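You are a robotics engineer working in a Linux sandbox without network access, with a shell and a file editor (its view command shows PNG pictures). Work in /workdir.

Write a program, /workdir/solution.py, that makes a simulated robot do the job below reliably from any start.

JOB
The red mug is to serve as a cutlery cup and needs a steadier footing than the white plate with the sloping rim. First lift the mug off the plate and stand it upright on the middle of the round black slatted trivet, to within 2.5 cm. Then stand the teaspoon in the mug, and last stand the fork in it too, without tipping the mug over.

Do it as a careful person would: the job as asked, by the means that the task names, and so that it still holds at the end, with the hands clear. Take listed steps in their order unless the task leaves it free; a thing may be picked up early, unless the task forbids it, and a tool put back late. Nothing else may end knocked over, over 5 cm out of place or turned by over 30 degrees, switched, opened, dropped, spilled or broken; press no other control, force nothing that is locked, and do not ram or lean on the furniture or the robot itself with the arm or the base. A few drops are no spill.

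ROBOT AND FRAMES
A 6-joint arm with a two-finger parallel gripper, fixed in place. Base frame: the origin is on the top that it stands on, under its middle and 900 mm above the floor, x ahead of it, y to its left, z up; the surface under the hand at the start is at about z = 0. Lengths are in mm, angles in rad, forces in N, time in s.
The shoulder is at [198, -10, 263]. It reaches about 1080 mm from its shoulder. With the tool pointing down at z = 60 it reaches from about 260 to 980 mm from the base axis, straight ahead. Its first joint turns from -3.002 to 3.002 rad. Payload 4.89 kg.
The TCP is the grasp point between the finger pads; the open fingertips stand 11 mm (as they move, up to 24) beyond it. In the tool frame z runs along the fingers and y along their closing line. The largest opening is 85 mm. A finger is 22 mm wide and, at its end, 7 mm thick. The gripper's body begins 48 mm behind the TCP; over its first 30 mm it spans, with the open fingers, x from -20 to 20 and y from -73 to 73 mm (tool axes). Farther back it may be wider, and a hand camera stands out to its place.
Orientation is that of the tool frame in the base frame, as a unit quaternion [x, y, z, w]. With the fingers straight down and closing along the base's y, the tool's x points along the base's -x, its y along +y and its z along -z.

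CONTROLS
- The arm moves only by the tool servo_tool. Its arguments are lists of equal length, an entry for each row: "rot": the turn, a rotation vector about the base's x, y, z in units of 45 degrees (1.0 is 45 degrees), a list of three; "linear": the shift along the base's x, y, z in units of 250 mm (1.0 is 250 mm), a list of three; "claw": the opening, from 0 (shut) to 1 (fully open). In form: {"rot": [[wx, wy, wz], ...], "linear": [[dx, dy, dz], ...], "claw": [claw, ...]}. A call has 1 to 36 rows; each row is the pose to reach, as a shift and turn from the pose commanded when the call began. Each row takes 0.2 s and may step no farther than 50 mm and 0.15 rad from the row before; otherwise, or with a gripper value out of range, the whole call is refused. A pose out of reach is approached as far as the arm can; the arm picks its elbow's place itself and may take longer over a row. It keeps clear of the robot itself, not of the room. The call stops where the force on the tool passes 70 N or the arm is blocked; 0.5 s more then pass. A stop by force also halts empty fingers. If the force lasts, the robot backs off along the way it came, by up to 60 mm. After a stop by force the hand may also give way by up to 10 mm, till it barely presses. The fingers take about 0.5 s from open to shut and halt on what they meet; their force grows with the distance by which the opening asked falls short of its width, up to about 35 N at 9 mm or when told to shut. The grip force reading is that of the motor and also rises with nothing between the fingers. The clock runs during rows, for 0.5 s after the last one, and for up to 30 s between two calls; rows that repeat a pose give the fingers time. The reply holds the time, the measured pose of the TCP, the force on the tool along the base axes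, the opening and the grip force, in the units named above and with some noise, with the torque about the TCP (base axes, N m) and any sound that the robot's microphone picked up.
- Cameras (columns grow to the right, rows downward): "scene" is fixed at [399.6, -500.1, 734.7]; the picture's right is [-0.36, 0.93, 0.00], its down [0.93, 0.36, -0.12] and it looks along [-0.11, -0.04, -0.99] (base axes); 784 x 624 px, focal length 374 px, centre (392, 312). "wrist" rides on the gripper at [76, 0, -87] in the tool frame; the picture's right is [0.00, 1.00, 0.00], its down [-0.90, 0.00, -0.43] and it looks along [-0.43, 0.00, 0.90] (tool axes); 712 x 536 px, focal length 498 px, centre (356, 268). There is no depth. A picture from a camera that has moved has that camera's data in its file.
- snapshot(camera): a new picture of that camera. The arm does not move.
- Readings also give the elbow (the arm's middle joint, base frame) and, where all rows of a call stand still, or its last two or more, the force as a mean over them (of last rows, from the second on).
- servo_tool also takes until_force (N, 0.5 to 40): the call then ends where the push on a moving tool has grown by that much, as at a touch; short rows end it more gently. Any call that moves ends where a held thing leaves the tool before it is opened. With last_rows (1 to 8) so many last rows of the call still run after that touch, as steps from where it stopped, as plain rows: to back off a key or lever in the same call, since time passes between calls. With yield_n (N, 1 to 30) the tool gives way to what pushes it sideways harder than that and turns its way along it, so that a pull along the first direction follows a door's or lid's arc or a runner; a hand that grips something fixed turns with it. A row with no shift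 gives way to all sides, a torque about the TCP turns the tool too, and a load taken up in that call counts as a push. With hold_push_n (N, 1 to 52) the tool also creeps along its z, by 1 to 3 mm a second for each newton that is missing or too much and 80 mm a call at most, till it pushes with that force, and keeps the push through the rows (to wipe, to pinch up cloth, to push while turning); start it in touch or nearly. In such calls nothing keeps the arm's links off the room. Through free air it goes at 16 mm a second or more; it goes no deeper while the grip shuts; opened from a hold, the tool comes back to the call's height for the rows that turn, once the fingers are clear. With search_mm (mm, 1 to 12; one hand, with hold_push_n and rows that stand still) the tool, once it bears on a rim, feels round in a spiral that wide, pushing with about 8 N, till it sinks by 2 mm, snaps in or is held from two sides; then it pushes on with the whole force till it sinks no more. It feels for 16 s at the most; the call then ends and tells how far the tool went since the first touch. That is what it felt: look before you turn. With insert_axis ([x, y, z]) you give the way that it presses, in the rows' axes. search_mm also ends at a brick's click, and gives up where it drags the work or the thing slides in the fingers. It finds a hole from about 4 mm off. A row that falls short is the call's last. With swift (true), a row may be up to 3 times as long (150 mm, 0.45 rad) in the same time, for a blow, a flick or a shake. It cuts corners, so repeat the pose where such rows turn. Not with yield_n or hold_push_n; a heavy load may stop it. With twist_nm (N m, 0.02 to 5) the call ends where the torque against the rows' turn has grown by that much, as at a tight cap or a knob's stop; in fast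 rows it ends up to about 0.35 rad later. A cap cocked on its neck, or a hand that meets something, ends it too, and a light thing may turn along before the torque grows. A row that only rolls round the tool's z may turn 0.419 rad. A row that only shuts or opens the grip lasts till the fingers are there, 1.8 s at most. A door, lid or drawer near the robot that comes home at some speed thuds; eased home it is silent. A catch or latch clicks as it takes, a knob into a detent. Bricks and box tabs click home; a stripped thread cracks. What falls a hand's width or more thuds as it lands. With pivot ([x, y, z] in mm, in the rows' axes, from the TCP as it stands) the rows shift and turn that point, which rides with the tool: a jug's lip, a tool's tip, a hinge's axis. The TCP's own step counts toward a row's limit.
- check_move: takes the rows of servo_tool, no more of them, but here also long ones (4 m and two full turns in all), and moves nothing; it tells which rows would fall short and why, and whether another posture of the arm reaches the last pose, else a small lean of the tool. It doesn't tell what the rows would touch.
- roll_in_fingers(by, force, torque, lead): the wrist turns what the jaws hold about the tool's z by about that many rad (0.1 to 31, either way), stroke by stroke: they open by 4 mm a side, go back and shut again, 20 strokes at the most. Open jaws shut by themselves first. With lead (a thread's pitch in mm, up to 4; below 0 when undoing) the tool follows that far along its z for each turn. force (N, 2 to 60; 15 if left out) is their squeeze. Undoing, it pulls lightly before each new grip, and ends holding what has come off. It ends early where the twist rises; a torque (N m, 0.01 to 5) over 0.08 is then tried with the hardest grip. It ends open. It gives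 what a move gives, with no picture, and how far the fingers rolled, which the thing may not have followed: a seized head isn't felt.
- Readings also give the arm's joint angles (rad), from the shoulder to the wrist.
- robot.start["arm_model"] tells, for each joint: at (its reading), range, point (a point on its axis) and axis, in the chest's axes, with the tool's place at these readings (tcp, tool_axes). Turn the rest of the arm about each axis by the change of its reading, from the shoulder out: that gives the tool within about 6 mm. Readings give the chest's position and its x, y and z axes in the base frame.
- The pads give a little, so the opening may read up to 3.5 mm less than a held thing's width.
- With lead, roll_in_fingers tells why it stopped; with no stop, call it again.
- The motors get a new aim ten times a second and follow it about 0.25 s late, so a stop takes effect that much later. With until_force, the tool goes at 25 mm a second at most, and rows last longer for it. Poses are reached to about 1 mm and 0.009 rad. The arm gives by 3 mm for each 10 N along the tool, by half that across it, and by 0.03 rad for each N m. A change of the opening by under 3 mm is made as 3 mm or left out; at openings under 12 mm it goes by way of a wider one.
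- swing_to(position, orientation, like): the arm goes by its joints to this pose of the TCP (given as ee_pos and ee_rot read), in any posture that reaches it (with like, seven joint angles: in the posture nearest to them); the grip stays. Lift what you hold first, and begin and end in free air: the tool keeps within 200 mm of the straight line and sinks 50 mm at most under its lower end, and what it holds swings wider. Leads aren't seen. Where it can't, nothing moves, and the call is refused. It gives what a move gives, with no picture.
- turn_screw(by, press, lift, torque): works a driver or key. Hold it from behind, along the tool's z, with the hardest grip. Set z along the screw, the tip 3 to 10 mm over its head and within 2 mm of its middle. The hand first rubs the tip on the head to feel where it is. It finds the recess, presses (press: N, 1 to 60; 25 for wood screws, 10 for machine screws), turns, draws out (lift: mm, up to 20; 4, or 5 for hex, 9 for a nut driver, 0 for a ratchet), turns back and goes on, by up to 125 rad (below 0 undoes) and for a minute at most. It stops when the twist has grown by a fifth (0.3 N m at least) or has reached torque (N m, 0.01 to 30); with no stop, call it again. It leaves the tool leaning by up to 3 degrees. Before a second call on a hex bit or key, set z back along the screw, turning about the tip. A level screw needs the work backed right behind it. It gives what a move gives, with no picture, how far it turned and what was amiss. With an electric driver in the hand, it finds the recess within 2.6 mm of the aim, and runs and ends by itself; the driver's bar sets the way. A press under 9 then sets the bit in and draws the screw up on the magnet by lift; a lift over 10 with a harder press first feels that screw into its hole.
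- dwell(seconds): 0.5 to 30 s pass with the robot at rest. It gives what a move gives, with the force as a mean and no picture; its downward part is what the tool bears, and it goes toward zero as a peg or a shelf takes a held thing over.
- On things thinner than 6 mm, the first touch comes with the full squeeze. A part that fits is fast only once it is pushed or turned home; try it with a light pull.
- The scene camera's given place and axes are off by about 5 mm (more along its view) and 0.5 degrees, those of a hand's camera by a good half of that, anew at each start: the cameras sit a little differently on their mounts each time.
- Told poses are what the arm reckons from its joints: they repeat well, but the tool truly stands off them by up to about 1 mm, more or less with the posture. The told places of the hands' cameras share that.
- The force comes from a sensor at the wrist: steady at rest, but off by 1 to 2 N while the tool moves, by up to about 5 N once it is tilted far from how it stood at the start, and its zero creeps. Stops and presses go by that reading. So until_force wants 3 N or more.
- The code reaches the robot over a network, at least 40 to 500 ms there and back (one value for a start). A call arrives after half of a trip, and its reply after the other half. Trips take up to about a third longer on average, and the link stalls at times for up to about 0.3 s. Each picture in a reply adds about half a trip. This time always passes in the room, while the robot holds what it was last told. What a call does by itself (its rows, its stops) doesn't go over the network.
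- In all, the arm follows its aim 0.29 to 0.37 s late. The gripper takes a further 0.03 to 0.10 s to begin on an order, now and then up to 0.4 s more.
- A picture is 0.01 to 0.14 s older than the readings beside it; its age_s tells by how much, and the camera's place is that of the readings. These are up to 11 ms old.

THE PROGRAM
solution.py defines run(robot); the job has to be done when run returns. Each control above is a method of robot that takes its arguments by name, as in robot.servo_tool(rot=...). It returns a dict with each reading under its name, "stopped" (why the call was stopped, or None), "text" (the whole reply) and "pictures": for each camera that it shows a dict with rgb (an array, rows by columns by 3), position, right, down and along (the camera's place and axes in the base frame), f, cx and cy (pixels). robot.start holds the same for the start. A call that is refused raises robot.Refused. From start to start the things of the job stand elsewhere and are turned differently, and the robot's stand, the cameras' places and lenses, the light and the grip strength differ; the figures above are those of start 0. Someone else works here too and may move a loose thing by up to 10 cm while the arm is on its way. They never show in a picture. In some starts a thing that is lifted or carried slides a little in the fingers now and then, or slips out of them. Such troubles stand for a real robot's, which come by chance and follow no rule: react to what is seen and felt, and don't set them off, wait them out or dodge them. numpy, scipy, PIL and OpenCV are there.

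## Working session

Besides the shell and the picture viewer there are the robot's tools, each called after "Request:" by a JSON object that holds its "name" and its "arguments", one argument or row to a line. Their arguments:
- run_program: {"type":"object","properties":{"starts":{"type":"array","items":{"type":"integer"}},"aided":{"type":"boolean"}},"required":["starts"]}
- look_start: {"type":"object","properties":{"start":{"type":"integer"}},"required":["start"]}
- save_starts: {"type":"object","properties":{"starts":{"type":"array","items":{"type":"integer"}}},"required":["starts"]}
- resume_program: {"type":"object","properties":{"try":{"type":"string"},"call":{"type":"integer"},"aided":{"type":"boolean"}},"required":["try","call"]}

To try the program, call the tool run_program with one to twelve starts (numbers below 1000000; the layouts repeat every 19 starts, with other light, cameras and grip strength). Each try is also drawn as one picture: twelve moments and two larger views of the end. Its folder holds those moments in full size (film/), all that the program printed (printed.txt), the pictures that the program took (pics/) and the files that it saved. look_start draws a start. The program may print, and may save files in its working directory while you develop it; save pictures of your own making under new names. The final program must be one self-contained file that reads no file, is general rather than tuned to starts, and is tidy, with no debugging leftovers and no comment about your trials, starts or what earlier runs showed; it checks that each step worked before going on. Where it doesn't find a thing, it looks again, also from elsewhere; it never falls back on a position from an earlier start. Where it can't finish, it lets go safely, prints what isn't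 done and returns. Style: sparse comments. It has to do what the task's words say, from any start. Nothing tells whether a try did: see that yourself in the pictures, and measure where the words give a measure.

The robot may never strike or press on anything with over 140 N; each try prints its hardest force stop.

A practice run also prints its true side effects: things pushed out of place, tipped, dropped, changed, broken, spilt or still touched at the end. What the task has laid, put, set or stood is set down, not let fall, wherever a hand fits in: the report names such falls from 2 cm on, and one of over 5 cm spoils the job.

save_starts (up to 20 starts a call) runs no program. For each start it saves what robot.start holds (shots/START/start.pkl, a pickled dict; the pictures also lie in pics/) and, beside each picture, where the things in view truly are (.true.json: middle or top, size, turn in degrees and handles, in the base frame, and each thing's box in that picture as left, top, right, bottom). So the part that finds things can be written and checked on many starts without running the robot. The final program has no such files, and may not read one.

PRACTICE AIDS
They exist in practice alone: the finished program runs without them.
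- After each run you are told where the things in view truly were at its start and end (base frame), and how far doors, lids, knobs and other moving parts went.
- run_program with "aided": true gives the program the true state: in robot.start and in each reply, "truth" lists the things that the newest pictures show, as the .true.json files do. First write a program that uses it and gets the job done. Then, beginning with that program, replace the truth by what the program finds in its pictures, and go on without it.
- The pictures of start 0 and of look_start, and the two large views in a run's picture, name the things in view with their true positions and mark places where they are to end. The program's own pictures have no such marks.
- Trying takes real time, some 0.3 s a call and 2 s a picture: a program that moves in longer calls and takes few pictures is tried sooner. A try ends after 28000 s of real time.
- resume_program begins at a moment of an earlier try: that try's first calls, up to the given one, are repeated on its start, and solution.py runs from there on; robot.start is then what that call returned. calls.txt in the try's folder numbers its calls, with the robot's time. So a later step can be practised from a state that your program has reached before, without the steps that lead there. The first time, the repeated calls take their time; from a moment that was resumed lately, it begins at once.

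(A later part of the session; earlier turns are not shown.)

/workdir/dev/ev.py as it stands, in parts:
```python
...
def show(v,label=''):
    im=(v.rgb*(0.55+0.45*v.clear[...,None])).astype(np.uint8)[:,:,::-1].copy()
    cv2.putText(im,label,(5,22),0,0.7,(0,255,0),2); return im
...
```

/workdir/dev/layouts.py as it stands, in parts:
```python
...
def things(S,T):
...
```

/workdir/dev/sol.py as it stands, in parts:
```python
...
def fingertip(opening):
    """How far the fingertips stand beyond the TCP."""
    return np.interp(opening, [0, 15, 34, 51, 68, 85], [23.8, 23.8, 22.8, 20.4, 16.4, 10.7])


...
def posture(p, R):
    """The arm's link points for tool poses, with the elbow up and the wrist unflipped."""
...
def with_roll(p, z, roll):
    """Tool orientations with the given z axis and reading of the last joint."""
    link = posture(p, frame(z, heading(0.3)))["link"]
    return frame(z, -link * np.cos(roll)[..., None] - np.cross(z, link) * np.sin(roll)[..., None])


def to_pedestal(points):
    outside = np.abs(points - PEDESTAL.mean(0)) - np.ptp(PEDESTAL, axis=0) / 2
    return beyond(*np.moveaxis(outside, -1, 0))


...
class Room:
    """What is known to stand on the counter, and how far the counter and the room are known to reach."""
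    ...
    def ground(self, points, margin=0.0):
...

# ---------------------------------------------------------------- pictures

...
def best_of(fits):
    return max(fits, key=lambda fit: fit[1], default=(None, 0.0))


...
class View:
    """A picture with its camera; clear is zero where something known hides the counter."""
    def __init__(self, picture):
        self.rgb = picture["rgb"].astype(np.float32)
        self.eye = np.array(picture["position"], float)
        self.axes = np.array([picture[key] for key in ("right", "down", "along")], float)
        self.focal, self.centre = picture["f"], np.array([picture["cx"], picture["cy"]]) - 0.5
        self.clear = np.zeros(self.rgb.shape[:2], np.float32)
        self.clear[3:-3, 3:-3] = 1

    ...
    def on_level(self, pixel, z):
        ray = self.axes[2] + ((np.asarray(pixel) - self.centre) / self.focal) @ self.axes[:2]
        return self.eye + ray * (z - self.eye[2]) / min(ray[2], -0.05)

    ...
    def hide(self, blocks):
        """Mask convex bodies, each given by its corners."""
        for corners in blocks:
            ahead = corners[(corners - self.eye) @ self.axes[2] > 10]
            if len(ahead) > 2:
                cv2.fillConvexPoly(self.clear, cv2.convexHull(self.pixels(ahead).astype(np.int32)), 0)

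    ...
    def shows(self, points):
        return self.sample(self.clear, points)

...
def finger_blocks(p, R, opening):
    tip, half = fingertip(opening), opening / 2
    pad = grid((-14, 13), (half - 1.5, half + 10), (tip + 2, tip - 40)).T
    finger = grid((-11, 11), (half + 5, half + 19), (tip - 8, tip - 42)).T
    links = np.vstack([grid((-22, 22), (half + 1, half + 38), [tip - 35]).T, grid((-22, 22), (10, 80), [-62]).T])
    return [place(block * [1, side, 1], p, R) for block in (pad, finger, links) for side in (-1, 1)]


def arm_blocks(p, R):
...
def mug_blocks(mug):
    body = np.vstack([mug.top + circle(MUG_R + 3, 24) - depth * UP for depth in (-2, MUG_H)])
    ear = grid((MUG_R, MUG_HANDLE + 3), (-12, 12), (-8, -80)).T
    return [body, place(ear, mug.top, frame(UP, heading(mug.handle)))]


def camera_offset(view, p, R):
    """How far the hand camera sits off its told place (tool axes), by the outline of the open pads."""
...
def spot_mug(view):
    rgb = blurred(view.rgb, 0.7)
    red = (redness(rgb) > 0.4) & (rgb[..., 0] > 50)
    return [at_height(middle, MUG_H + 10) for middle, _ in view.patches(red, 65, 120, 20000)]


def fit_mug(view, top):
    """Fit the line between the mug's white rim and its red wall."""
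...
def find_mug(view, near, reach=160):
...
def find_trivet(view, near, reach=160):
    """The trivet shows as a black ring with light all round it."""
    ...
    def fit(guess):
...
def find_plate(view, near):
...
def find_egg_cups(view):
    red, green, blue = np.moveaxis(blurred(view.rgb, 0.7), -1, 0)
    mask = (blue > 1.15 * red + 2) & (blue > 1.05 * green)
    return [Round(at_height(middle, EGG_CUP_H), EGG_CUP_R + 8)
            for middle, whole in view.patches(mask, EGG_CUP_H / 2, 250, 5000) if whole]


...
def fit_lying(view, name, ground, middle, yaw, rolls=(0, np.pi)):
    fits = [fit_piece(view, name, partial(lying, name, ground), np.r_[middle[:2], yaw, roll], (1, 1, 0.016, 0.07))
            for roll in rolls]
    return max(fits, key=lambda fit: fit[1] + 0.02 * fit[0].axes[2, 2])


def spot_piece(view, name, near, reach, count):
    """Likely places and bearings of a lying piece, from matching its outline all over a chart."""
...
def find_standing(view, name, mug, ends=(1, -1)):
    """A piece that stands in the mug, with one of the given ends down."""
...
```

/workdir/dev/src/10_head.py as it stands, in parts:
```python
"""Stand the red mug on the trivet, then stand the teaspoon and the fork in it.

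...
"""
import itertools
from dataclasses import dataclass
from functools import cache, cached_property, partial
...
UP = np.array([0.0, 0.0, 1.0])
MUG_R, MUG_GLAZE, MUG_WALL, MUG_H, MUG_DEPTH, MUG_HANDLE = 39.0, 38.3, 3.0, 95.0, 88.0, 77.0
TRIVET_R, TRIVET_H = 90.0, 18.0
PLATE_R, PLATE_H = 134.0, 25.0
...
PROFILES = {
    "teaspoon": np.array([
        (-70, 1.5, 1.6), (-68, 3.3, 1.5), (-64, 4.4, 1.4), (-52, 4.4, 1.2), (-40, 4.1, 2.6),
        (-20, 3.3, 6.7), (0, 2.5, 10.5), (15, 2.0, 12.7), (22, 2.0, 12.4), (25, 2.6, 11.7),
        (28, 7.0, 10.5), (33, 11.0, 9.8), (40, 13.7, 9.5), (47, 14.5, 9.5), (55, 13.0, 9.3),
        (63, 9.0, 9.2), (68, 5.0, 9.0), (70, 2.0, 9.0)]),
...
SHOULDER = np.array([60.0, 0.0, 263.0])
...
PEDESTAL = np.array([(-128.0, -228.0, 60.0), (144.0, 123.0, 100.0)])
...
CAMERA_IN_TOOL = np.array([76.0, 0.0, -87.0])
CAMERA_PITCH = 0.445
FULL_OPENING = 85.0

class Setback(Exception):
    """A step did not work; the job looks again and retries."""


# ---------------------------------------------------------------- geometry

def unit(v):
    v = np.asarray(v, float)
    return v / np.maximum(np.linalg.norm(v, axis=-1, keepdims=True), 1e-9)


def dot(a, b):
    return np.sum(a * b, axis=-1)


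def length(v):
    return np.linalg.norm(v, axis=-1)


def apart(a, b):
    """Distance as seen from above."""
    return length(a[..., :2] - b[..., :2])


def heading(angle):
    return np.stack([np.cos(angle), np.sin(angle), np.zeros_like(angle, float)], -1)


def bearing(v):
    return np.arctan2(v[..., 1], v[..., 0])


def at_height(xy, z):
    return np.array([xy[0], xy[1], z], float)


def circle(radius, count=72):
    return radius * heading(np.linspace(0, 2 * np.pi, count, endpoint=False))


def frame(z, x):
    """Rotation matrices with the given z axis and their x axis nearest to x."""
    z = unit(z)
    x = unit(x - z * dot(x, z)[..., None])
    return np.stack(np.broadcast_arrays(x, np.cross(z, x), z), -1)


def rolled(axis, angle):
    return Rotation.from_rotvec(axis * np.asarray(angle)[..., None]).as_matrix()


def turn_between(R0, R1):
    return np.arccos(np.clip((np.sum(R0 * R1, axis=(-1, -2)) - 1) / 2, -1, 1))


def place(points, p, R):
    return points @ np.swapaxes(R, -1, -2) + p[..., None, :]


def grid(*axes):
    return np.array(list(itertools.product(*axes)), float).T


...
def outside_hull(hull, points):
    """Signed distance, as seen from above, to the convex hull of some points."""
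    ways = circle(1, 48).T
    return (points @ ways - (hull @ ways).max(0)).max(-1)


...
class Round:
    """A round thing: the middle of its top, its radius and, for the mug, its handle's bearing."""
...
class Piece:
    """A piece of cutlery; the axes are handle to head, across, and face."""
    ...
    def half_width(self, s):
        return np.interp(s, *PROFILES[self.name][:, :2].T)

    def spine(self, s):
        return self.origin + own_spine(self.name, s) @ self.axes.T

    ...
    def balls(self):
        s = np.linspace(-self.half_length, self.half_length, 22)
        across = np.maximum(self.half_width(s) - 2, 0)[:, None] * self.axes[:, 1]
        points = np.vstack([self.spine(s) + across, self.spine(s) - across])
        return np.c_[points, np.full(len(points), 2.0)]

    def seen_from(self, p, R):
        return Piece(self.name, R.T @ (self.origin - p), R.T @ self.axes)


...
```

```bash
cd /workdir/dev; cat > src/22_arm.py <<'E'
def lack(margin, wanted):
    return np.maximum(wanted - margin, 0)


def hazard(m, fingers=8, body=18, load=6):
    """A cost that is zero where all margins are ample and steep where they run out."""
    cost = 2 * RULED_OUT * (m["own"] < 0) + lack(m["own"], 0) + 0.05 * lack(m["own"], 30)
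    for key, wanted in (("fingers", fingers), ("body", body), ("load", load)):
        cost = cost + 6 * (lack(m[key], wanted) / wanted) ** 2 + RULED_OUT * (m[key] < 0)
    return cost + 0.06 * np.maximum(m["overhang"] + 12, 0)


def ranked(cost, R, count):
    """Indices of cheap options, the cheapest first and each turned away from those before it."""
    order = np.where(cost < RULED_OUT, cost, np.inf)
    for _ in range(count):
        i = np.argmin(order)
        if np.isinf(order[i]):
            return
        yield i
        order += 3 * np.exp(-(turn_between(R, R[i]) / 0.25) ** 2)
        order[i] = np.inf


def line(p0, R0, p1, R1, step=10.0):
    turn = Rotation.from_matrix(R1 @ R0.T).as_rotvec()
    n = int(max(length(p1 - p0) / step, length(turn) / 0.05)) + 1
    t = np.linspace(0, 1, n + 1)[1:, None]
    return p0 + t * (p1 - p0), Rotation.from_rotvec(t * turn).as_matrix() @ R0


def outward(p):
    return unit((p - SHOULDER) * [1, 1, 0])


def sweep(p0, R0, p1, R1, bulge):
    """A path on which the last joint turns evenly, bowed away from the arm's base by bulge."""
    rolls = posture(np.array([p0, p1]), np.array([R0, R1]))["roll"]
    n = int(max(length(p1 - p0) / 20, abs(rolls[1] - rolls[0]) / 0.1, length(R1[:, 2] - R0[:, 2]) / 0.07)) + 2
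    t = np.linspace(0, 1, n + 1)[1:, None]
    p = p0 + t * (p1 - p0)
    p = p + outward(p) * bulge * np.sin(np.pi * t)
    z = unit(R0[:, 2] + t * (R1[:, 2] - R0[:, 2]))
    return p, with_roll(p, z, rolls[0] + t[:, 0] * (rolls[1] - rolls[0]))


def join(*paths):
    return tuple(np.concatenate(part) for part in zip(*paths))


class Arm:
    def __init__(self, robot, room):
        self.robot, self.room = robot, room
        self.state = robot.start
        self.opening = FULL_OPENING
        self.load = None

    @property
    def p(self):
        return np.array(self.state["ee_pos"], float)

    @property
    def R(self):
        return Rotation.from_quat(self.state["ee_rot"]).as_matrix()

    @property
    def width(self):
        return float(self.state["gripper_width"])

    def snapshot(self, camera):
        self.state = self.robot.snapshot(camera=camera)
        return self.state["pictures"][camera]

    def rows(self, p, R):
        turns = Rotation.from_matrix(R @ self.R.T).as_rotvec()
        return dict(rot=(turns / (np.pi / 4)).tolist(), linear=((p - self.p) / 250).tolist(),
                    claw=[self.opening / FULL_OPENING] * len(p))

    def can_follow(self, path):
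        keep = np.unique(np.linspace(0, len(path[0]) - 1, 36).round().astype(int))
        return "fall short" not in self.robot.check_move(**self.rows(path[0][keep], path[1][keep]))["text"]

    def follow(self, path, speed, **options):
        """Go along a path at up to speed mm a row; returns whether a touch ended it."""
        p, R = join((self.p[None], self.R[None]), path)
        turns = Rotation.from_matrix(R[1:] @ np.swapaxes(R[:-1], 1, 2)).as_rotvec()
        steps = np.maximum(length(np.diff(p, axis=0)) / speed, length(turns) / max(speed / 320, 0.02))
        clock = np.r_[0, np.cumsum(steps + 1e-6)]
        n = int(np.ceil(clock[-1])) + (0 if options else 2)
        eased = np.minimum(1, 0.4 * np.minimum(np.arange(1, n + 1), np.arange(n, 0, -1)))
        paces = np.ones(n) if options else eased
        index = np.interp(np.cumsum(paces) / paces.sum() * clock[-1], clock, np.arange(len(p)))
        i = np.minimum(index.astype(int), len(turns) - 1)
        share = (index - i)[:, None]
        p, R = p[i] + share * (p[i + 1] - p[i]), Rotation.from_rotvec(share * turns[i]).as_matrix() @ R[i]
        for part in np.array_split(np.arange(n), (n + 35) // 36):
            self.state = self.robot.servo_tool(**self.rows(p[part], R[part]), **options)
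            stopped = self.state["stopped"]
            if stopped and options and "as was asked" in stopped:
                return True
            if stopped or length(self.p - p[part[-1]]) > 6:
                raise Setback(stopped or "the arm fell short")
        return False

    def shift(self, offset, speed=15.0):
        self.follow(line(self.p, self.R, self.p + offset, self.R), speed)

    def feel(self, p, R, speed=5.0):
        """Go straight to a pose, but stop at a touch; returns whether there was one."""
        return self.follow(line(self.p, self.R, p, R), speed, until_force=3.5)

    def grip(self, opening):
        self.opening = opening
        self.state = self.robot.servo_tool(rot=[[0, 0, 0]] * 2, linear=[[0, 0, 0]] * 2,
                                           claw=[opening / FULL_OPENING] * 2)

    def routes(self, p1, R1):
        """Paths from here to a pose that keep clear of what is known, the best first."""
        p0, R0 = self.p, self.R
        assess = partial(self.room.assess, opening=max(self.opening, self.width), load=self.load)
        ends = assess(np.array([p0, p1]), np.array([R0, R1]))
        inside = {key: min(0, ends[key][0] - 2) for key in ("own", "fingers", "body", "load")}
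        wanted = {key: np.clip(ends[key].min(), 3, 22) for key in ("fingers", "body", "load")}
        levels = [0] + [z for z in (90, 140, 190, 240, 300) if z > min(p0[2], p1[2])]
        found = []
        for level, bulge, away in itertools.product(levels, (0, 50, 110), (0, 70)):
            a, b = (at_height(p, max(p[2], level)) + outward(p) * away * (apart(p, SHOULDER) < 420) for p in (p0, p1))
            path = join(line(p0, R0, a, R0, 20), sweep(a, R0, b, R1, bulge), line(b, R1, p1, R1, 20))
            m = assess(*path)
            m.update({key: m[key] - depth for key, depth in inside.items()})
            cost = hazard(m, **wanted).max() + lack(m["low"], min(ends["low"].min() - 1, 25)).max()
            cost += RULED_OUT * (np.abs(np.diff(m["roll"])).max() > 1)
            if self.load is not None:
                cost += 0.03 * lack(-outside_hull(self.room.counter(), path[0]), 20).max()
            found.append((cost + 0.002 * length(np.diff(path[0], axis=0)).sum(), path))
        found = {round(cost, 3): path for cost, path in found if cost < RULED_OUT}
        return [found[cost] for cost in sorted(found)]

    def travel(self, p, R, onward=None):
        """Go to a pose if the arm can, and can then go straight on to onward; returns whether it went."""
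        routes = self.routes(p, R)
        for path in routes[:2] + routes[3::5]:
            if self.can_follow(path if onward is None else join(path, line(p, R, onward, R))):
                self.follow(path, 35.0 if self.load is None else 26.0)
                return True
        return False


E
sed -i 's/^FULL_OPENING = 85.0/FULL_OPENING = 85.0\nRULED_OUT = 50.0/' src/10_head.py
cat > src/30_plan.py <<'E'
# ---------------------------------------------------------------- plans

MUG_GRIP, MUG_HOVER, MUG_LIFT = 20.0, 72.0, 38.0
PIECE_HOVER = 75.0
# Where a piece may be held: the end that is to go down (1: head), the place along it, and a cost.
HOLDS = {"teaspoon": ((1, -36, 0), (1, -27, 0), (1, -20, 0), (-1, 12, 1.5), (-1, 47, 6)),
         "fork": ((-1, 6, 0), (1, -20, 2), (1, -40, 2), (1, -72, 4), (-1, 48, 5))}


@dataclass
class Grasp:
    """The tool's pose at a grasp, the way out from it and the opening to come in with."""
    p: np.ndarray
    R: np.ndarray
    way_out: np.ndarray
    opening: float


@dataclass
class Hold(Grasp):
    """A grasp of a piece: the end to go down, how deep the pads take it, and its pose in the tool."""
    end: int
    bite: float
    piece: Piece
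    cost: float


@dataclass
class Stand:
    """How a held piece goes into the mug: the tool's places over it and in it, and its turn."""
    over: np.ndarray
    inside: np.ndarray
    R: np.ndarray
    cost: float


def plan_views(arm, target, distance, tried):
    """Tool poses from which the hand camera sees a point from that distance, away from tried places."""
    way, slope, spin = grid(np.radians(np.arange(0, 360, 30)), (0.05, 0.25, 0.45, 0.65), np.radians(np.arange(0, 360, 30)))
    sight = -UP * np.cos(slope)[:, None] - heading(way) * np.sin(slope)[:, None]
    R = frame(sight, heading(spin)) @ rolled(np.array([0, 1, 0]), CAMERA_PITCH - 0.08)
    eye = target - distance * sight
    p = eye - R @ CAMERA_IN_TOOL
    margins = arm.room.assess(p, R, FULL_OPENING, arm.load)
    cost = hazard(margins, 30, 30, 30) + lack(margins["low"], 120) + 3 * lack(-slope, -0.25) + 0.5 * slope
    cost += 0.2 * np.abs(margins["roll"] - posture(arm.p, arm.R)["roll"]) + 0.002 * length(p - arm.p)
    cost += 0.5 * np.arccos(-R[:, 2, 2]) + sum(0.04 * lack(length(eye - old), 90) for old in tried)
    cost += 0.1 * lack(to_pedestal(target + np.linspace(0, 1, 30)[:, None] * (eye - target)[:, None]).min(-1), 30)
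    return [(p[i], R[i]) for i in ranked(cost, R, 8)]


def plan_mug_grips(room):
    """Grips across the mug, clear of its handle, each with the tool's turn for setting it down."""
    mug = room.things["mug"]
    side, skew, tilt, turn = grid((0, np.pi), np.radians([0, -20, 20, -40, 40]), np.radians([0, -12, 12, -24, 24]),
                                  np.radians([0, -30, 30, -60, 60]))
    R0 = frame(-UP, heading(mug.handle + side + skew)) @ rolled(np.array([0, 1, 0]), tilt)
    R1 = rolled(UP, turn) @ R0
    p0, p1 = (np.tile(top - MUG_GRIP * UP, (len(R0), 1)) for top in (mug.top, room.things["trivet"].top + MUG_H * UP))
    start, hover, end = (room.assess(p, R, FULL_OPENING, skip=("mug",))
                         for p, R in ((p0, R0), (p0 - MUG_HOVER * R0[..., 2], R0), (p1, R1)))
    cost = np.abs(skew) + 0.7 * np.abs(turn) + 6 * np.abs(tilt) + 0.3 * (np.abs(start["roll"]) + np.abs(end["roll"]))
    cost += np.maximum(hazard(start), hazard(hover)) + hazard(end) + RULED_OUT * (np.abs(start["roll"] - end["roll"]) > 2.5)
    return [(Grasp(p0[i], R0[i], -R0[i, :, 2], FULL_OPENING), R1[i]) for i in ranked(cost, R0, 12)]


def mug_balls(mug):
    """Balls that outline the mug's foot and handle."""
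    foot = mug.top + circle(MUG_R - 5, 12) - (MUG_H - 5) * UP
    ear = mug.top + heading(mug.handle) * (MUG_HANDLE - 8) - np.array([[35], [60]]) * UP
    return np.vstack([foot, ear]), np.r_[np.full(12, 5.0), 9, 9]


def plan_holds(room, piece):
    """Grasps of a lying piece, the best first. The hand leans towards the end that stays up."""
    tilt, roll, side, slant = grid(np.radians([0, 10, 20, 28, 36, 44, 52]), np.radians([0, -10, 10, -20, 20, -30, 30]),
                                   (1, -1), (0, 1))
    along = unit(piece.axes[:, 0] * [1, 1, 0])
    down = -UP * np.cos(roll)[:, None] + np.cross(UP, along) * np.sin(roll)[:, None]
    holds = []
    for (end, station, penalty), play in itertools.product(HOLDS[piece.name], (18, 10)):
        opening = 2 * piece.half_width(station + np.arange(-12, 13)).max() + play
        z = down * np.cos(tilt)[:, None] + end * along * np.sin(tilt)[:, None]
        R = frame(z, -side[:, None] * end * along)
        # The piece crosses the pads just inside their lower corners, and these just clear the ground.
        target = piece.spine(station) - (side * np.interp(tilt, [0, 0.2, 0.8], [0, 2, 7]))[:, None] * R[..., 0]
        corners = grid((-11, 11), np.array([-1, 0, 1]) * (opening / 2 + 7), [fingertip(0)]).T
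        bite = np.full(len(z), 12.0)
        for _ in range(3):
            tips = place(corners, target - (fingertip(0) - bite)[:, None] * z, R)
            bite -= lack((tips[..., 2] - room.ground(tips, 3)).min(-1), 1.0) / -z[:, 2]
        p = target - (fingertip(0) - bite)[:, None] * z
        way_out = np.where(slant[:, None] > 0, -z, UP)
        cost = penalty + 0.25 * (18 - play) + 0.15 * lack(bite, 6) ** 2 + RULED_OUT * (bite < -0.5)
        cost += 0.05 * lack(-np.abs(np.degrees(tilt) - 24), -4) + 6 * np.abs(roll) + 0.3 * (side < 0) + 0.05 * slant
        cost += np.max([hazard(room.assess(p + rise * way_out, R, width, skip=(piece.name,)))
                        for rise, width in ((0, opening), (25, opening), (PIECE_HOVER, FULL_OPENING))], 0)
        holds += [Hold(p[i], R[i], way_out[i], opening, end, bite[i], piece.seen_from(p[i], R[i]), cost[i])
                  for i in np.flatnonzero(cost < RULED_OUT)]
    if not holds:
        return []
    return [holds[i] for i in ranked(np.array([hold.cost for hold in holds]), np.array([hold.R for hold in holds]), 24)]


def plan_stands(room, hold):
    """Ways to stand the held piece in the mug, leaning nearly as it will rest, the best first."""
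    mug, piece = room.things["mug"], hold.piece
    tip = piece.spine(hold.end * piece.half_length)
    shaft = unit(tip - piece.spine(hold.end * (piece.half_length - 95)))
    way, lean, aside, lift = grid(np.radians(np.arange(0, 360, 15)), np.radians([12, 20, 27]), (-15, 0, 15), (3, 9))
    lower = -UP * np.cos(lean)[:, None] + heading(way) * np.sin(lean)[:, None]
    R = frame(lower, heading(way)) @ frame(shaft, -UP).T
    beside = mug.top + heading(way + np.pi / 2) * aside[:, None]
    foot = beside + heading(way) * (0.5 * MUG_DEPTH * np.tan(lean))[:, None] - UP * (MUG_DEPTH - lift)[:, None]
    inside, over = foot - R @ tip, beside + 22 * UP - R @ tip
    cost = 0.05 * (27 - np.degrees(lean)) + 0.06 * lift + 0.02 * np.abs(aside)
    cost += 0.03 * lack(-np.degrees(np.arccos(-R[:, 2, 2])), -45)
    assess = partial(room.assess, R=R, skip=(piece.name, "trivet"))
    margins = [assess(inside - back * R[..., 2], opening=hold.opening - 6) for back in (0, 45)]
    for share in np.linspace(0, 1, 5):
        m = assess(over + share * (inside - over), opening=hold.opening - 18, load=piece.balls())
        # Brushing past what is in the mug already is allowed, at a price.
        margins.append(dict(m, load=np.maximum(m["load"], 0)))
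    cost += np.max([hazard(m, fingers=7, body=12, load=8) for m in margins], 0)
    return [Stand(over[i], inside[i], R[i], cost[i]) for i in ranked(cost, R, 14)]


E
cat > src/40_job.py <<'E'
# ---------------------------------------------------------------- the job

# Scores from which a fit is believed.
SURE = {"mug": 0.6, "trivet": 0.65, "teaspoon": 0.35, "fork": 0.37}
ATTEMPTS = 7


def middle(thing):
    return thing.top if isinstance(thing, Round) else thing.spine(0)


class Job:
    def __init__(self, robot):
        pictures = robot.start["pictures"]
        self.room = Room(np.array(robot.start["ee_pos"]), np.array(pictures["scene"]["position"]))
        self.things = self.room.things
        self.arm = Arm(robot, self.room)
        self.offset = None
        self.hints = {}
        self.grasp = None
        self.held = None
        self.way_out = None
        self.released = {}
        self.tried_at = []
        self.open_view("wrist", pictures["wrist"])
        scene = self.open_view("scene", pictures["scene"])
        for top in self.spot("trivet", scene)[:1]:
            self.things["trivet"] = Round(top, TRIVET_R)
        for top in self.spot("mug", scene)[:1]:
            self.things["mug"] = Round(top, MUG_R)
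        self.note_egg_cup(scene)

    # ------------------------------------------------------------ looking

    def open_view(self, camera, picture):
        view, arm = View(picture), self.arm
        if camera == "wrist":
            if self.offset is None and arm.width > FULL_OPENING - 1:
                offset, score = camera_offset(view, arm.p, arm.R)
                self.offset = offset if score > 0.45 else None
            if self.offset is not None:
                view.eye += arm.R @ self.offset
        view.hide(finger_blocks(arm.p, arm.R, arm.width) if camera == "wrist" else arm_blocks(arm.p, arm.R))
        view.hide([grid(*(PEDESTAL + [[-4], [4]]).T).T])
        return view

    def look(self, camera="wrist"):
        return self.open_view(camera, self.arm.snapshot(camera))

    def inspect(self, target, distance, tried):
        """Point the hand camera at a place, from elsewhere than before; None if the arm can't."""
        for p, R in plan_views(self.arm, target, distance, tried):
            if self.arm.travel(p, R):
                view = self.look()
                tried.append(view.eye)
                self.note_egg_cup(view)
                return view
        return None

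    def on_counter(self, point, margin):
        return outside_hull(self.room.counter(), point) < margin

    def note_egg_cup(self, view):
        for cup in find_egg_cups(view):
            if self.on_counter(cup.top, 90):
                self.things["egg cup"] = cup
                return

    def spot(self, name, scene):
        """Places that the room's camera suggests for a thing."""
        if name == "mug":
            return spot_mug(scene)
        if name == "trivet":
            trivet, score = find_trivet(scene, SHOULDER, 1000)
            return [trivet.top] if score > 0.55 else []
        counter = self.room.counter()
        centre = (counter.min(0) + counter.max(0)) / 2
        spots = [p for p, _ in spot_piece(scene, name, centre, apart(counter, centre).max(), 10)]
        return [p for p in spots if self.on_counter(p, 70)]

    def find(self, name, view):
        if name == "mug":
            return find_mug(view, view.on_level(view.centre, MUG_H + 10), 200)
        centre = view.on_level(view.centre, 0)
        if name == "trivet":
            return find_trivet(view, centre, 300)
        spots = [spot for spot in spot_piece(view, name, centre, 260, 4) if self.on_counter(spot[0], 130)]
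        fits = [fit_lying(view, name, self.room.ground, *spot) for spot in spots[:3]]
        if name == "teaspoon":
            fits = [fit for fit in fits if not self.is_fork(view, *fit)]
        return best_of(fits)

    def is_fork(self, view, spoon, score):
        """Whether the fork's outline explains a supposed teaspoon better."""
        yaw = bearing(spoon.axes[:, 0])
        return any(fit_lying(view, "fork", self.room.ground, spoon.spine(s), yaw, (0,))[1] > score for s in (-10, 0, 10))

    def places(self, name):
        """Where to look for a thing: where it was, where the room's camera hints, then all over."""
        start = self.hints.pop(name, middle(self.things[name]) if name in self.things else None)
        if start is not None:
            yield start
        yield from self.spot(name, self.look("scene"))[:2]
        spots = grid(*[np.arange(-900, 901, 180)] * 2, [MUG_H if name == "mug" else 0]).T
        spots = spots[self.on_counter(spots, 90) & (to_pedestal(spots * [1, 1, 0] + PEDESTAL[0, 2] * UP) > 30)]
        for count, i in enumerate(np.argsort(apart(spots, self.arm.p if start is None else start)), 1):
            yield spots[i]
            if count % 4 == 0:
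                yield from self.spot(name, self.look("scene"))[:1]

    def locate(self, name, guess=True):
        """Find a thing in a close, well-aimed picture; with guess, the likeliest fit does at a pinch."""
        tried, best = [], (None, 0.65 * SURE[name])
        for target in self.places(name):
            for _ in range(3):
                view = self.inspect(target, 240 if name == "mug" else 300, tried)
                thing, score = self.find(name, view) if view else (None, 0.0)
                if score < 0.65 * SURE[name]:
                    break
                if apart(middle(thing), target) < 80:
                    if score > SURE[name]:
                        self.things[name] = thing
                        return view
                    best = best_of([best, (thing, score)])
                target = middle(thing)
        if guess and best[0] is not None:
            self.things[name] = best[0]
            return None
        self.things.pop(name, None)
        raise Missing(f"the {name} is nowhere to be seen")

    def recheck_mug(self, view):
        """Measure the mug and the trivet anew in a picture from above; returns whether the mug shows."""
        mug, score = find_mug(view, self.things["mug"].top)
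        if score > SURE["mug"]:
            self.things["mug"] = mug
            self.recheck_trivet(view, mug)
        return score > SURE["mug"]

    def recheck_trivet(self, view, mug):
        view = copy.deepcopy(view)
        view.hide(mug_blocks(mug))
        trivet, score = find_trivet(view, self.things["trivet"].top)
        if score > SURE["trivet"]:
            self.things["trivet"] = trivet
        return score > SURE["trivet"]

    def mug_is_home(self, tolerance):
        mug = self.things["mug"]
        return apart(mug.top, self.things["trivet"].top) < tolerance and abs(mug.top[2] - TRIVET_H - MUG_H) < 7

    # ------------------------------------------------------------ holding

    def close_on(self, name, grasp, widths, balls):
        """Shut the fingers and check that they have met the thing."""
        arm = self.arm
        arm.grip(0)
        if not widths[0] < arm.width < widths[1]:
            arm.grip(grasp.opening)
            raise Setback(f"the fingers missed the {name}")
        self.hints[name] = middle(self.things.pop(name))
        self.held, self.grasp, arm.load = name, grasp, balls
        self.least_width = min(widths[0], arm.width / 2) if name in PROFILES else widths[0]

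    def check_grip(self):
        if self.arm.width < self.least_width:
            raise Setback(f"the {self.held} slipped out")

    def let_go(self, opening):
        self.arm.grip(opening)
        self.held, self.arm.load = None, None

    def back_out(self, distance):
        way, self.way_out = self.way_out, None
        self.arm.shift(distance * way)

    def recover(self):
        """Put back what is still held, and get the empty hand into free air."""
        arm = self.arm
        if self.held and arm.width < self.least_width:
            self.hints[self.held] = at_height(arm.p, MUG_H + 10 if self.held == "mug" else 0)
            self.held, arm.load = None, None
        if self.held:
            grasp = self.grasp
            if self.way_out is not None:
                self.back_out(lack(arm.p[2], 230 if self.held in PROFILES else 0))
            if apart(arm.p, grasp.p) < 10 or arm.travel(grasp.p + 45 * grasp.way_out, grasp.R):
                arm.feel(grasp.p - 2 * UP, grasp.R)
            else:
                arm.feel(at_height(arm.p, fingertip(arm.width)), arm.R)
            self.way_out = grasp.way_out
            self.let_go(grasp.opening)
        if arm.opening == 0 and arm.p[2] > 80:
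            arm.grip(max(arm.width, 20.0))
        self.way_out = UP if self.way_out is None else self.way_out
        self.back_out(np.clip(190 - arm.p[2], 10, 85))
        arm.grip(FULL_OPENING)

    # ------------------------------------------------------------ the mug

    def move_mug(self):
        self.locate("trivet")
        view = self.locate("mug")
        if "plate" not in self.things:
            plate, score = find_plate(view, self.things["mug"].top) if view else (None, 0.0)
            self.things["plate"] = plate if score > 0.18 else Round(at_height(self.things["mug"].top, PLATE_H), PLATE_R + 30)
        if self.mug_is_home(15):
            return
        self.set_mug_down(*self.take_mug())
        if not (self.recheck_mug(self.look()) and self.mug_is_home(15)):
            raise Setback("the mug does not stand on the middle of the trivet")

    def take_mug(self):
        """Lift the mug; returns its top and its handle's direction in the tool, and the turn to set it down with."""
        arm = self.arm
        for _ in range(4):
            for grasp, R_down in plan_mug_grips(self.room):
                if arm.travel(grasp.p + MUG_HOVER * grasp.way_out, grasp.R, grasp.p):
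                    break
            else:
                raise Setback("the mug is out of reach")
            before = self.things["mug"]
            mug, score = find_mug(self.look(), before.top)
            if score < SURE["mug"]:
                raise Setback("the mug is no longer there")
            self.things["mug"] = mug
            if length(mug.top - before.top) < 8 and np.cos(mug.handle - before.handle) > 0.98:
                break
        else:
            raise Setback("the mug does not stay put")
        grasp.p = mug.top - MUG_GRIP * UP
        arm.shift(grasp.p + (MUG_GRIP + 25) * grasp.way_out - arm.p)
        self.way_out = grasp.way_out
        if arm.feel(grasp.p, grasp.R):
            raise Setback("a finger met the mug's rim")
        mug, score = fit_mug(self.look(), mug.top)
        if score < SURE["mug"] or apart(mug.top, arm.p) > 6:
            raise Setback("the mug is not between the fingers")
        points, radii = mug_balls(self.things["mug"])
        handle = arm.R.T @ heading(self.things["mug"].handle)
        self.close_on("mug", grasp, (68, 83), np.c_[(points - arm.p) @ arm.R, radii])
        arm.shift(MUG_LIFT * UP, 10)
        self.check_grip()
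        mug, score = fit_mug(self.look(), arm.p + MUG_GRIP * UP)
        sag = arm.p[2] + MUG_GRIP - mug.top[2]
        if score < SURE["mug"] or sag > 14:
            raise Setback("the mug has slid in the fingers")
        if sag > 5:
            arm.shift(sag * UP, 10)
        return arm.R.T @ (mug.top - arm.p), handle, R_down

    def set_mug_down(self, top, handle, R):
        arm = self.arm

        def is_centred(tolerance):
            self.check_grip()
            mug = Round(arm.p + arm.R @ top, MUG_R, bearing(arm.R @ handle))
            if not self.recheck_trivet(self.look(), mug):
                self.locate("trivet")
            self.things["mug"] = mug
            return apart(self.things.pop("mug").top, self.things["trivet"].top) < tolerance, mug

        height = arm.p[2]
        for _ in range(4):
            goal = self.things["trivet"].top + MUG_H * UP - R @ top
            self.way_out = None
            if not arm.travel(at_height(goal, height), R, goal):
                raise Setback("the trivet is out of reach")
            if not is_centred(7)[0]:
                continue
            self.way_out = UP
            touched = arm.feel(goal - 10 * UP, R, 4.0)
            centred, mug = is_centred(10)
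            if touched and centred:
                self.things["mug"] = mug
                self.let_go(FULL_OPENING)
                self.way_out = -arm.R[:, 2]
                return self.back_out(MUG_HOVER)
            arm.shift((height - arm.p[2]) * UP, 10)
        raise Setback("the mug does not come to rest on the trivet")

    # ------------------------------------------------------------ the cutlery

    def stand_piece(self, name):
        near_mug = name in self.hints and apart(self.hints[name], self.things["mug"].top) < 130
        if near_mug and self.seen_in_mug(name, (1, -1), 0.31):
            return
        if name == "teaspoon" and "fork" not in self.things:
            with contextlib.suppress(Missing):
                self.locate("fork")
        try:
            self.locate(name, guess=name not in self.released)
        except Missing:
            if name not in self.released:
                raise
            self.things[name] = self.released[name]
            print(f"The {name} was let go inside the mug and lies nowhere else, but does not show clearly.")
            return
        self.released.pop(name, None)
        hold = self.take_piece(name)
        self.put_in_mug(hold)
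        if not self.seen_in_mug(name, (hold.end,), 0.26):
            raise Setback(f"the {name} does not show in the mug")

    def seen_in_mug(self, name, ends, needed):
        tried = []
        for _ in range(3):
            view = self.inspect(self.things["mug"].top + 20 * UP, 270, tried)
            if view and self.recheck_mug(view):
                piece, score = find_standing(view, name, self.things["mug"], ends)
                if score > needed:
                    self.things[name] = piece
                    return True
        return False

    def refit(self, name):
        """The piece in a picture from close by, allowing for a slide along its length."""
        view, piece = self.look(), self.things[name]
        yaw, roll = bearing(piece.axes[:, 0]), 0 if piece.axes[2, 2] > 0 else np.pi
        fits = [fit_lying(view, name, self.room.ground, piece.origin + s * heading(yaw), yaw, (roll,))
                for s in (0, -15, 15, -30, 30)]
        return max(fits, key=lambda fit: fit[1] - 0.002 * min(apart(fit[0].origin, piece.origin), 20))

    def approach(self, piece):
        holds = plan_holds(self.room, piece)
        for first in range(0, len(holds), 6):
            options = [(hold.cost + stand.cost, hold) for hold in holds[first:first + 6]
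                       for stand in plan_stands(self.room, hold)[:1]]
            for _, hold in sorted(options, key=lambda option: option[0]):
                if self.arm.travel(hold.p + PIECE_HOVER * hold.way_out, hold.R, hold.p):
                    return hold
        raise Setback(f"the {piece.name} is out of reach")

    def take_piece(self, name):
        arm, before = self.arm, self.things[name]
        again = any(apart(before.ends(), ends).max() < 8 for ends in self.tried_at if ends is not None)
        self.tried_at.append(before.ends())
        hold = self.approach(before)
        piece, score = self.refit(name)
        if score < 0.18 or apart(piece.ends(), before.ends()).max() > 9:
            if not again:
                raise Setback(f"the {name} has been moved")
            piece = before
        self.things[name] = piece
        station = dot(hold.p + fingertip(0) * hold.R[:, 2] - before.origin, before.axes[:, 0])
        hold.p = hold.p + (piece.spine(station) - before.spine(station)) * [1, 1, 0]
        arm.grip(hold.opening)
        self.way_out = hold.way_out
        arm.shift(hold.p + 35 * hold.way_out - arm.p)
        touched = arm.feel(hold.p + 4 * hold.way_out, hold.R)
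        pressing = again or hold.bite < 3.5 or self.room.ground(piece.ends()).any()
        touched = touched or arm.feel(hold.p - 6 * pressing * UP, hold.R, 1.2)
        if touched:
            arm.shift(0.5 * UP)
        found, score = self.refit(name)
        if not again and (score < 0.14 or apart(found.ends(), piece.ends()).max() > 10):
            raise Setback(f"the {name} is not between the fingers")
        hold.piece = piece.seen_from(hold.p + (arm.p - hold.p) * UP, arm.R)
        self.close_on(name, hold, (1.0, hold.opening - 5), hold.piece.balls())
        self.back_out(50)
        self.check_grip()
        return hold

    def put_in_mug(self, hold):
        arm, name = self.arm, hold.piece.name
        mug_checked, failed = False, []
        for _ in range(4):
            stands = plan_stands(self.room, hold)
            for stand in stands:
                if all(turn_between(stand.R, R) > 0.2 for R in failed) and arm.travel(stand.over, stand.R, stand.inside):
                    break
            else:
                raise Setback(f"there is no way into the mug for the {name}")
            self.check_grip()
            self.way_out = unit(stand.over - stand.inside)
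            arm.feel(stand.inside, stand.R)
            self.check_grip()
            view, mug = self.look(), self.things["mug"]
            rim_shows = view.shows(mug.top + circle(MUG_R)).mean() > 0.3
            lost = rim_shows and not mug_checked and fit_mug(view, mug.top)[1] < 0.35
            if length(arm.p - stand.inside) < 15 and not lost:
                self.released[name] = hold.piece.carried_to(arm.p, arm.R)
                self.hints[name] = mug.top
                self.let_go(hold.opening - 6)
                self.way_out = -arm.R[:, 2]
                self.back_out(50)
                self.things[name] = self.released[name]
                arm.grip(FULL_OPENING)
                return
            self.back_out(length(stand.over - arm.p))
            self.locate("mug")
            mug_checked = True
            if not lost:
                failed.append(stand.R)
        raise Setback(f"the {name} does not go into the mug")


def run(robot):
    job = Job(robot)
    steps = [("stand the mug on the trivet", job.move_mug),
             ("stand the teaspoon in the mug", partial(job.stand_piece, "teaspoon")),
             ("stand the fork in the mug", partial(job.stand_piece, "fork"))]
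    while steps:
        for _ in range(ATTEMPTS):
            try:
                steps[0][1]()
                break
            except (Setback, robot.Refused) as setback:
                reason = setback
                print(f"Setback: {reason}.")
                with contextlib.suppress(Setback, robot.Refused):
                    job.recover()
        else:
            print(f"Not done: {'; '.join(text for text, _ in steps)}.")
            return
        steps.pop(0)
    offset = apart(job.things["mug"].top, job.things["trivet"].top)
    verdict = "Done" if job.mug_is_home(25) else "Not done: the mug has been shifted"
    print(f"{verdict}. The mug stands {offset:.0f} mm from the trivet's middle, with the teaspoon and the fork in it.")
E
python - <<'E'
s=open('/workdir/dev/src/10_head.py').read()
s=s.replace("import itertools\n","import contextlib\nimport copy\nimport itertools\n")
s=s.replace('''retries."""
''','''retries."""


class Missing(Setback):
    """A thing was looked for all over the counter in vain."""
''')
s=s.replace('''    def seen_from(self, p, R):''','''    def carried_to(self, p, R):
        return Piece(self.name, p + R @ self.origin, R @ self.axes)

    def seen_from(self, p, R):''')
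open('/workdir/dev/src/10_head.py','w').write(s)
E
cat > src/95_trace.py <<'E'


# ================================================================ dev tracing
_run = run


def run(robot):
    import pickle, builtins, time, traceback, sys
    global print
    f = open("log.txt", "w")
    np.set_printoptions(precision=1, suppress=True, linewidth=200)
    log, st = [], dict(clock=0.0, truth={}, state=robot.start)

    def say(*a):
        builtins.print("%5.0f" % st["clock"], *a, file=f, flush=True)

    def both(*a):
        say("##", *a); builtins.print(*a)
    print = both

    class Proxy:
        start, Refused = robot.start, robot.Refused
        def __getattr__(self, name):
            def call(**k):
                try:
                    r = getattr(robot, name)(**k)
                except robot.Refused as e:
                    say("REFUSED", name, e); raise
                st["clock"] = r.get("clock", st["clock"])
                if name == "check_move":
                    if "fall short" in r["text"]: say("  check:", r["text"][:260].replace("\n", " "))
                    return r
                st["state"] = r
                heard = [l for l in r["text"].split("\n") if "heard" in l]
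                if r["stopped"] or heard: say("  STOP", (r["stopped"] or "")[:60], heard, "at", np.array(r["ee_pos"]), "w", r["gripper_width"], "F", r["force"])
                if name == "snapshot":
                    cam = k["camera"]; pic = dict(r["pictures"][cam]); pic["rgb"] = cv2.imencode(".png", pic["rgb"])[1]
                    fr = sys._getframe(); names = []
                    while fr:
                        names.append(fr.f_code.co_name); fr = fr.f_back
                    tag = "/".join(n for n in names[::-1] if n in Job.__dict__ and n not in ("look", "inspect"))
                    log.append(dict(tag=tag, cam=cam, pic=pic, truth=r.get("truth", []), p=np.array(r["ee_pos"]), R=Rotation.from_quat(r["ee_rot"]).as_matrix(), width=r["gripper_width"]))
                    st["truth"] = {t["name"]: t for t in r.get("truth", [])}
                    say("pic", len(log) - 1, cam, tag, np.array(r["ee_pos"]).round())
                return r
            return call

    def err(name, th):
        t = st["truth"].get(name)
        if th is None: return "none"
        if t is None: return "at %s" % middle(th).round()
        c = np.array(t["centre"])
        if name == "mug": return "err %s tilt %s" % (th.top - at_height(c - 18.5 * heading(np.radians(t["yaw"])), t["foot_top_z"][1]), t["tilt"])
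        if name == "trivet": return "err %s" % (th.top - c)[:2]
        return "err %s face %.1f tilt %s" % ((th.origin + 9 * th.axes[:, 2] - c) @ th.axes, th.axes[2, 2], t["tilt"])

    def wrap_fn(owner, name, show):
        orig = owner[name] if isinstance(owner, dict) else getattr(owner, name)
        def w(*a, **k):
            r = orig(*a, **k)
            text = show(r, *a, **k)
            if text: say("   ", name, text)
            return r
        if isinstance(owner, dict): owner[name] = w
        else: setattr(owner, name, w)
    G = globals()
    caller = lambda: sys._getframe(3).f_code.co_name
    wrap_fn(G, "camera_offset", lambda r, *a: "%s %.2f" % r)
    wrap_fn(G, "find_mug", lambda r, *a: "%.2f %s" % (r[1], err("mug", r[0])))
    wrap_fn(G, "fit_mug", lambda r, *a: caller() != "<genexpr>" and "%.2f %s" % (r[1], err("mug", r[0])))
    wrap_fn(G, "find_trivet", lambda r, *a: "%.2f %s" % (r[1], err("trivet", r[0])))
    wrap_fn(G, "find_plate", lambda r, *a: "%.2f" % r[1])
    wrap_fn(G, "find_standing", lambda r, v, n, *a: "%s %.2f %s" % (n, r[1], err(n, r[0])))
    wrap_fn(Job, "find", lambda r, s, n, v: n in PROFILES and "%s %.2f %s" % (n, r[1], err(n, r[0])))
    wrap_fn(Job, "refit", lambda r, s, n: "%s %.2f %s moved %.1f" % (n, r[1], err(n, r[0]), apart(r[0].ends(), s.things[n].ends()).max()))
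    wrap_fn(Job, "approach", lambda h, s, pc: "end %d s %.0f tilt %.0f roll %.0f side %d open %.0f bite %.1f cost %.1f" % (
        h.end, dot(h.p + 20 * h.R[:, 2] - pc.origin, pc.axes[:, 0]), np.degrees(np.arcsin(h.R[:, 2] @ pc.axes[:, 0] * h.end)), np.degrees(np.arcsin(h.R[:, 2] @ np.cross(UP, pc.axes[:, 0]))), np.sign(-h.R[:, 0] @ pc.axes[:, 0] * h.end), h.opening, h.bite, h.cost))
    wrap_fn(Job, "close_on", lambda r, s, n, g, *a: "%s w %.1f off %s tau %.0f" % (n, s.arm.width, s.arm.p - g.p, np.degrees(np.arccos(-g.R[2, 2]))))
    wrap_fn(Job, "let_go", lambda r, s, o: "at %s tau %.0f" % (s.arm.p, np.degrees(np.arccos(-s.arm.R[2, 2]))))
    wrap_fn(Arm, "travel", lambda r, s, p, *a: not r and "NO WAY to %s" % p.round())
    try:
        _run(Proxy())
    except Exception:
        both(traceback.format_exc())
    finally:
        say("end cpu %.0f" % time.process_time())
        pickle.dump(log, open("log.pkl", "wb"))
E
cat > b.sh <<'E'
cd /workdir/dev; cat src/10_head.py src/20_model.py src/22_arm.py src/25_sight.py src/26_find.py src/30_plan.py src/40_job.py > sol.py
if [ "$1" == final ]; then cp sol.py ../solution.py; else cat sol.py src/95_trace.py $1 > ../solution.py; fi
E
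./b.sh; python -c "import sol"; wc -l sol.py
```

```text
1409 sol.py
```

Request:
{"name": "run_program", "arguments": {
  "starts": [18,5],
  "aided": true
}}

```text
start 18: the program ran to its end; ended at 4 s after 3 calls; force stops 0; side effects: none; picture: runs/011_start18/film.png
truly, at the start (base frame, mm): mug middle [42.0, -484.0, 54.0], turned 90.0 degrees; trivet middle [298.0, -616.0, 9.0], turned 89.0 degrees; teaspoon middle [265.0, -291.0, 7.0], turned -125.0 degrees; fork middle [50.0, -269.0, 11.0], turned -15.0 degrees; dinner plate middle [20.0, -482.0, 13.0], turned 90.0 degrees; egg cup middle [-100.0, -262.0, 31.0], turned 90.0 degrees
truly, at the end (base frame, mm): trivet middle [298.0, -616.0, 9.0], turned 89.0 degrees; teaspoon middle [265.0, -291.0, 7.0], turned -125.0 degrees; fork middle [50.0, -269.0, 11.0], turned -15.0 degrees; dinner plate middle [20.0, -482.0, 13.0], turned 90.0 degrees
Traceback (most recent call last):
  File "solution.py", line 1491, in run
    _run(Proxy())
    ~~~~^^^^^^^^^
  File "solution.py", line 1396, in run
    steps[0][1]()
    ~~~~~~~~~~~^^
  File "solution.py", line 1192, in move_mug
    self.locate("trivet")
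    ~~~~~~~~~~~^^^^^^^^^^
  File "solution.py", line 1106, in locate
    view = self.inspect(target, 240 if name == "mug" else 300, tried)
  File "solution.py", line 1044, in inspect
    view = self.look()
  File "solution.py", line 1038, in look
    return self.open_view(camera, self.arm.snapshot(camera))
                                  ~~~~~~~~~~~~~~~~~^^^^^^^^
  File "solution.py", line 423, in snapshot
    self.state = self.robot.snapshot(camera=camera)
                 ~~~~~~~~~~~~~~~~~~~^^^^^^^^^^^^^^^
  File "solution.py", line 1451, in call
    log.append(dict(tag=tag, cam=cam, pic=pic, truth=r.get("truth", []), p=np.array(r["ee_pos"]), R=Rotation.from_quat(r["ee_rot"]).as_matrix(), width=r["gripper_width"]))
                                                                                    ~^^^^^^^^^^
KeyError: 'ee_pos'

start 5: the program ran to its end; ended at 3 s after 3 calls; force stops 0; side effects: none; picture: runs/011_start5/film.png
truly, at the start (base frame, mm): mug middle [611.0, -202.0, 54.0], turned -180.0 degrees; trivet middle [684.0, 93.0, 9.0], turned -138.0 degrees; teaspoon middle [395.0, 145.0, 7.0], turned -115.0 degrees; clean mug top [629.0, -202.0, 13.0], turned -180.0 degrees; fork middle [382.0, -59.0, 11.0], turned 62.0 degrees
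truly, at the end (base frame, mm): mug middle [611.0, -202.0, 54.0], turned -180.0 degrees; trivet middle [684.0, 93.0, 9.0], turned -138.0 degrees; teaspoon middle [395.0, 145.0, 7.0], turned -115.0 degrees; clean mug top [629.0, -202.0, 13.0], turned -180.0 degrees; fork middle [382.0, -59.0, 11.0], turned 62.0 degrees; dinner plate middle [663.0, -180.0, 13.0], turned -180.0 degrees
Traceback (most recent call last):
  File "solution.py", line 1491, in run
    _run(Proxy())
    ~~~~^^^^^^^^^
  File "solution.py", line 1396, in run
    steps[0][1]()
    ~~~~~~~~~~~^^
  File "solution.py", line 1192, in move_mug
    self.locate("trivet")
    ~~~~~~~~~~~^^^^^^^^^^
  File "solution.py", line 1106, in locate
    view = self.inspect(target, 240 if name == "mug" else 300, tried)
  File "solution.py", line 1044, in inspect
    view = self.look()
  File "solution.py", line 1038, in look
    return self.open_view(camera, self.arm.snapshot(camera))
                                  ~~~~~~~~~~~~~~~~~^^^^^^^^
  File "solution.py", line 423, in snapshot
    self.state = self.robot.snapshot(camera=camera)
                 ~~~~~~~~~~~~~~~~~~~^^^^^^^^^^^^^^^
  File "solution.py", line 1451, in call
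    log.append(dict(tag=tag, cam=cam, pic=pic, truth=r.get("truth", []), p=np.array(r["ee_pos"]), R=Rotation.from_quat(r["ee_rot"]).as_matrix(), width=r["gripper_width"]))
                                                                                    ~^^^^^^^^^^
KeyError: 'ee_pos'
```

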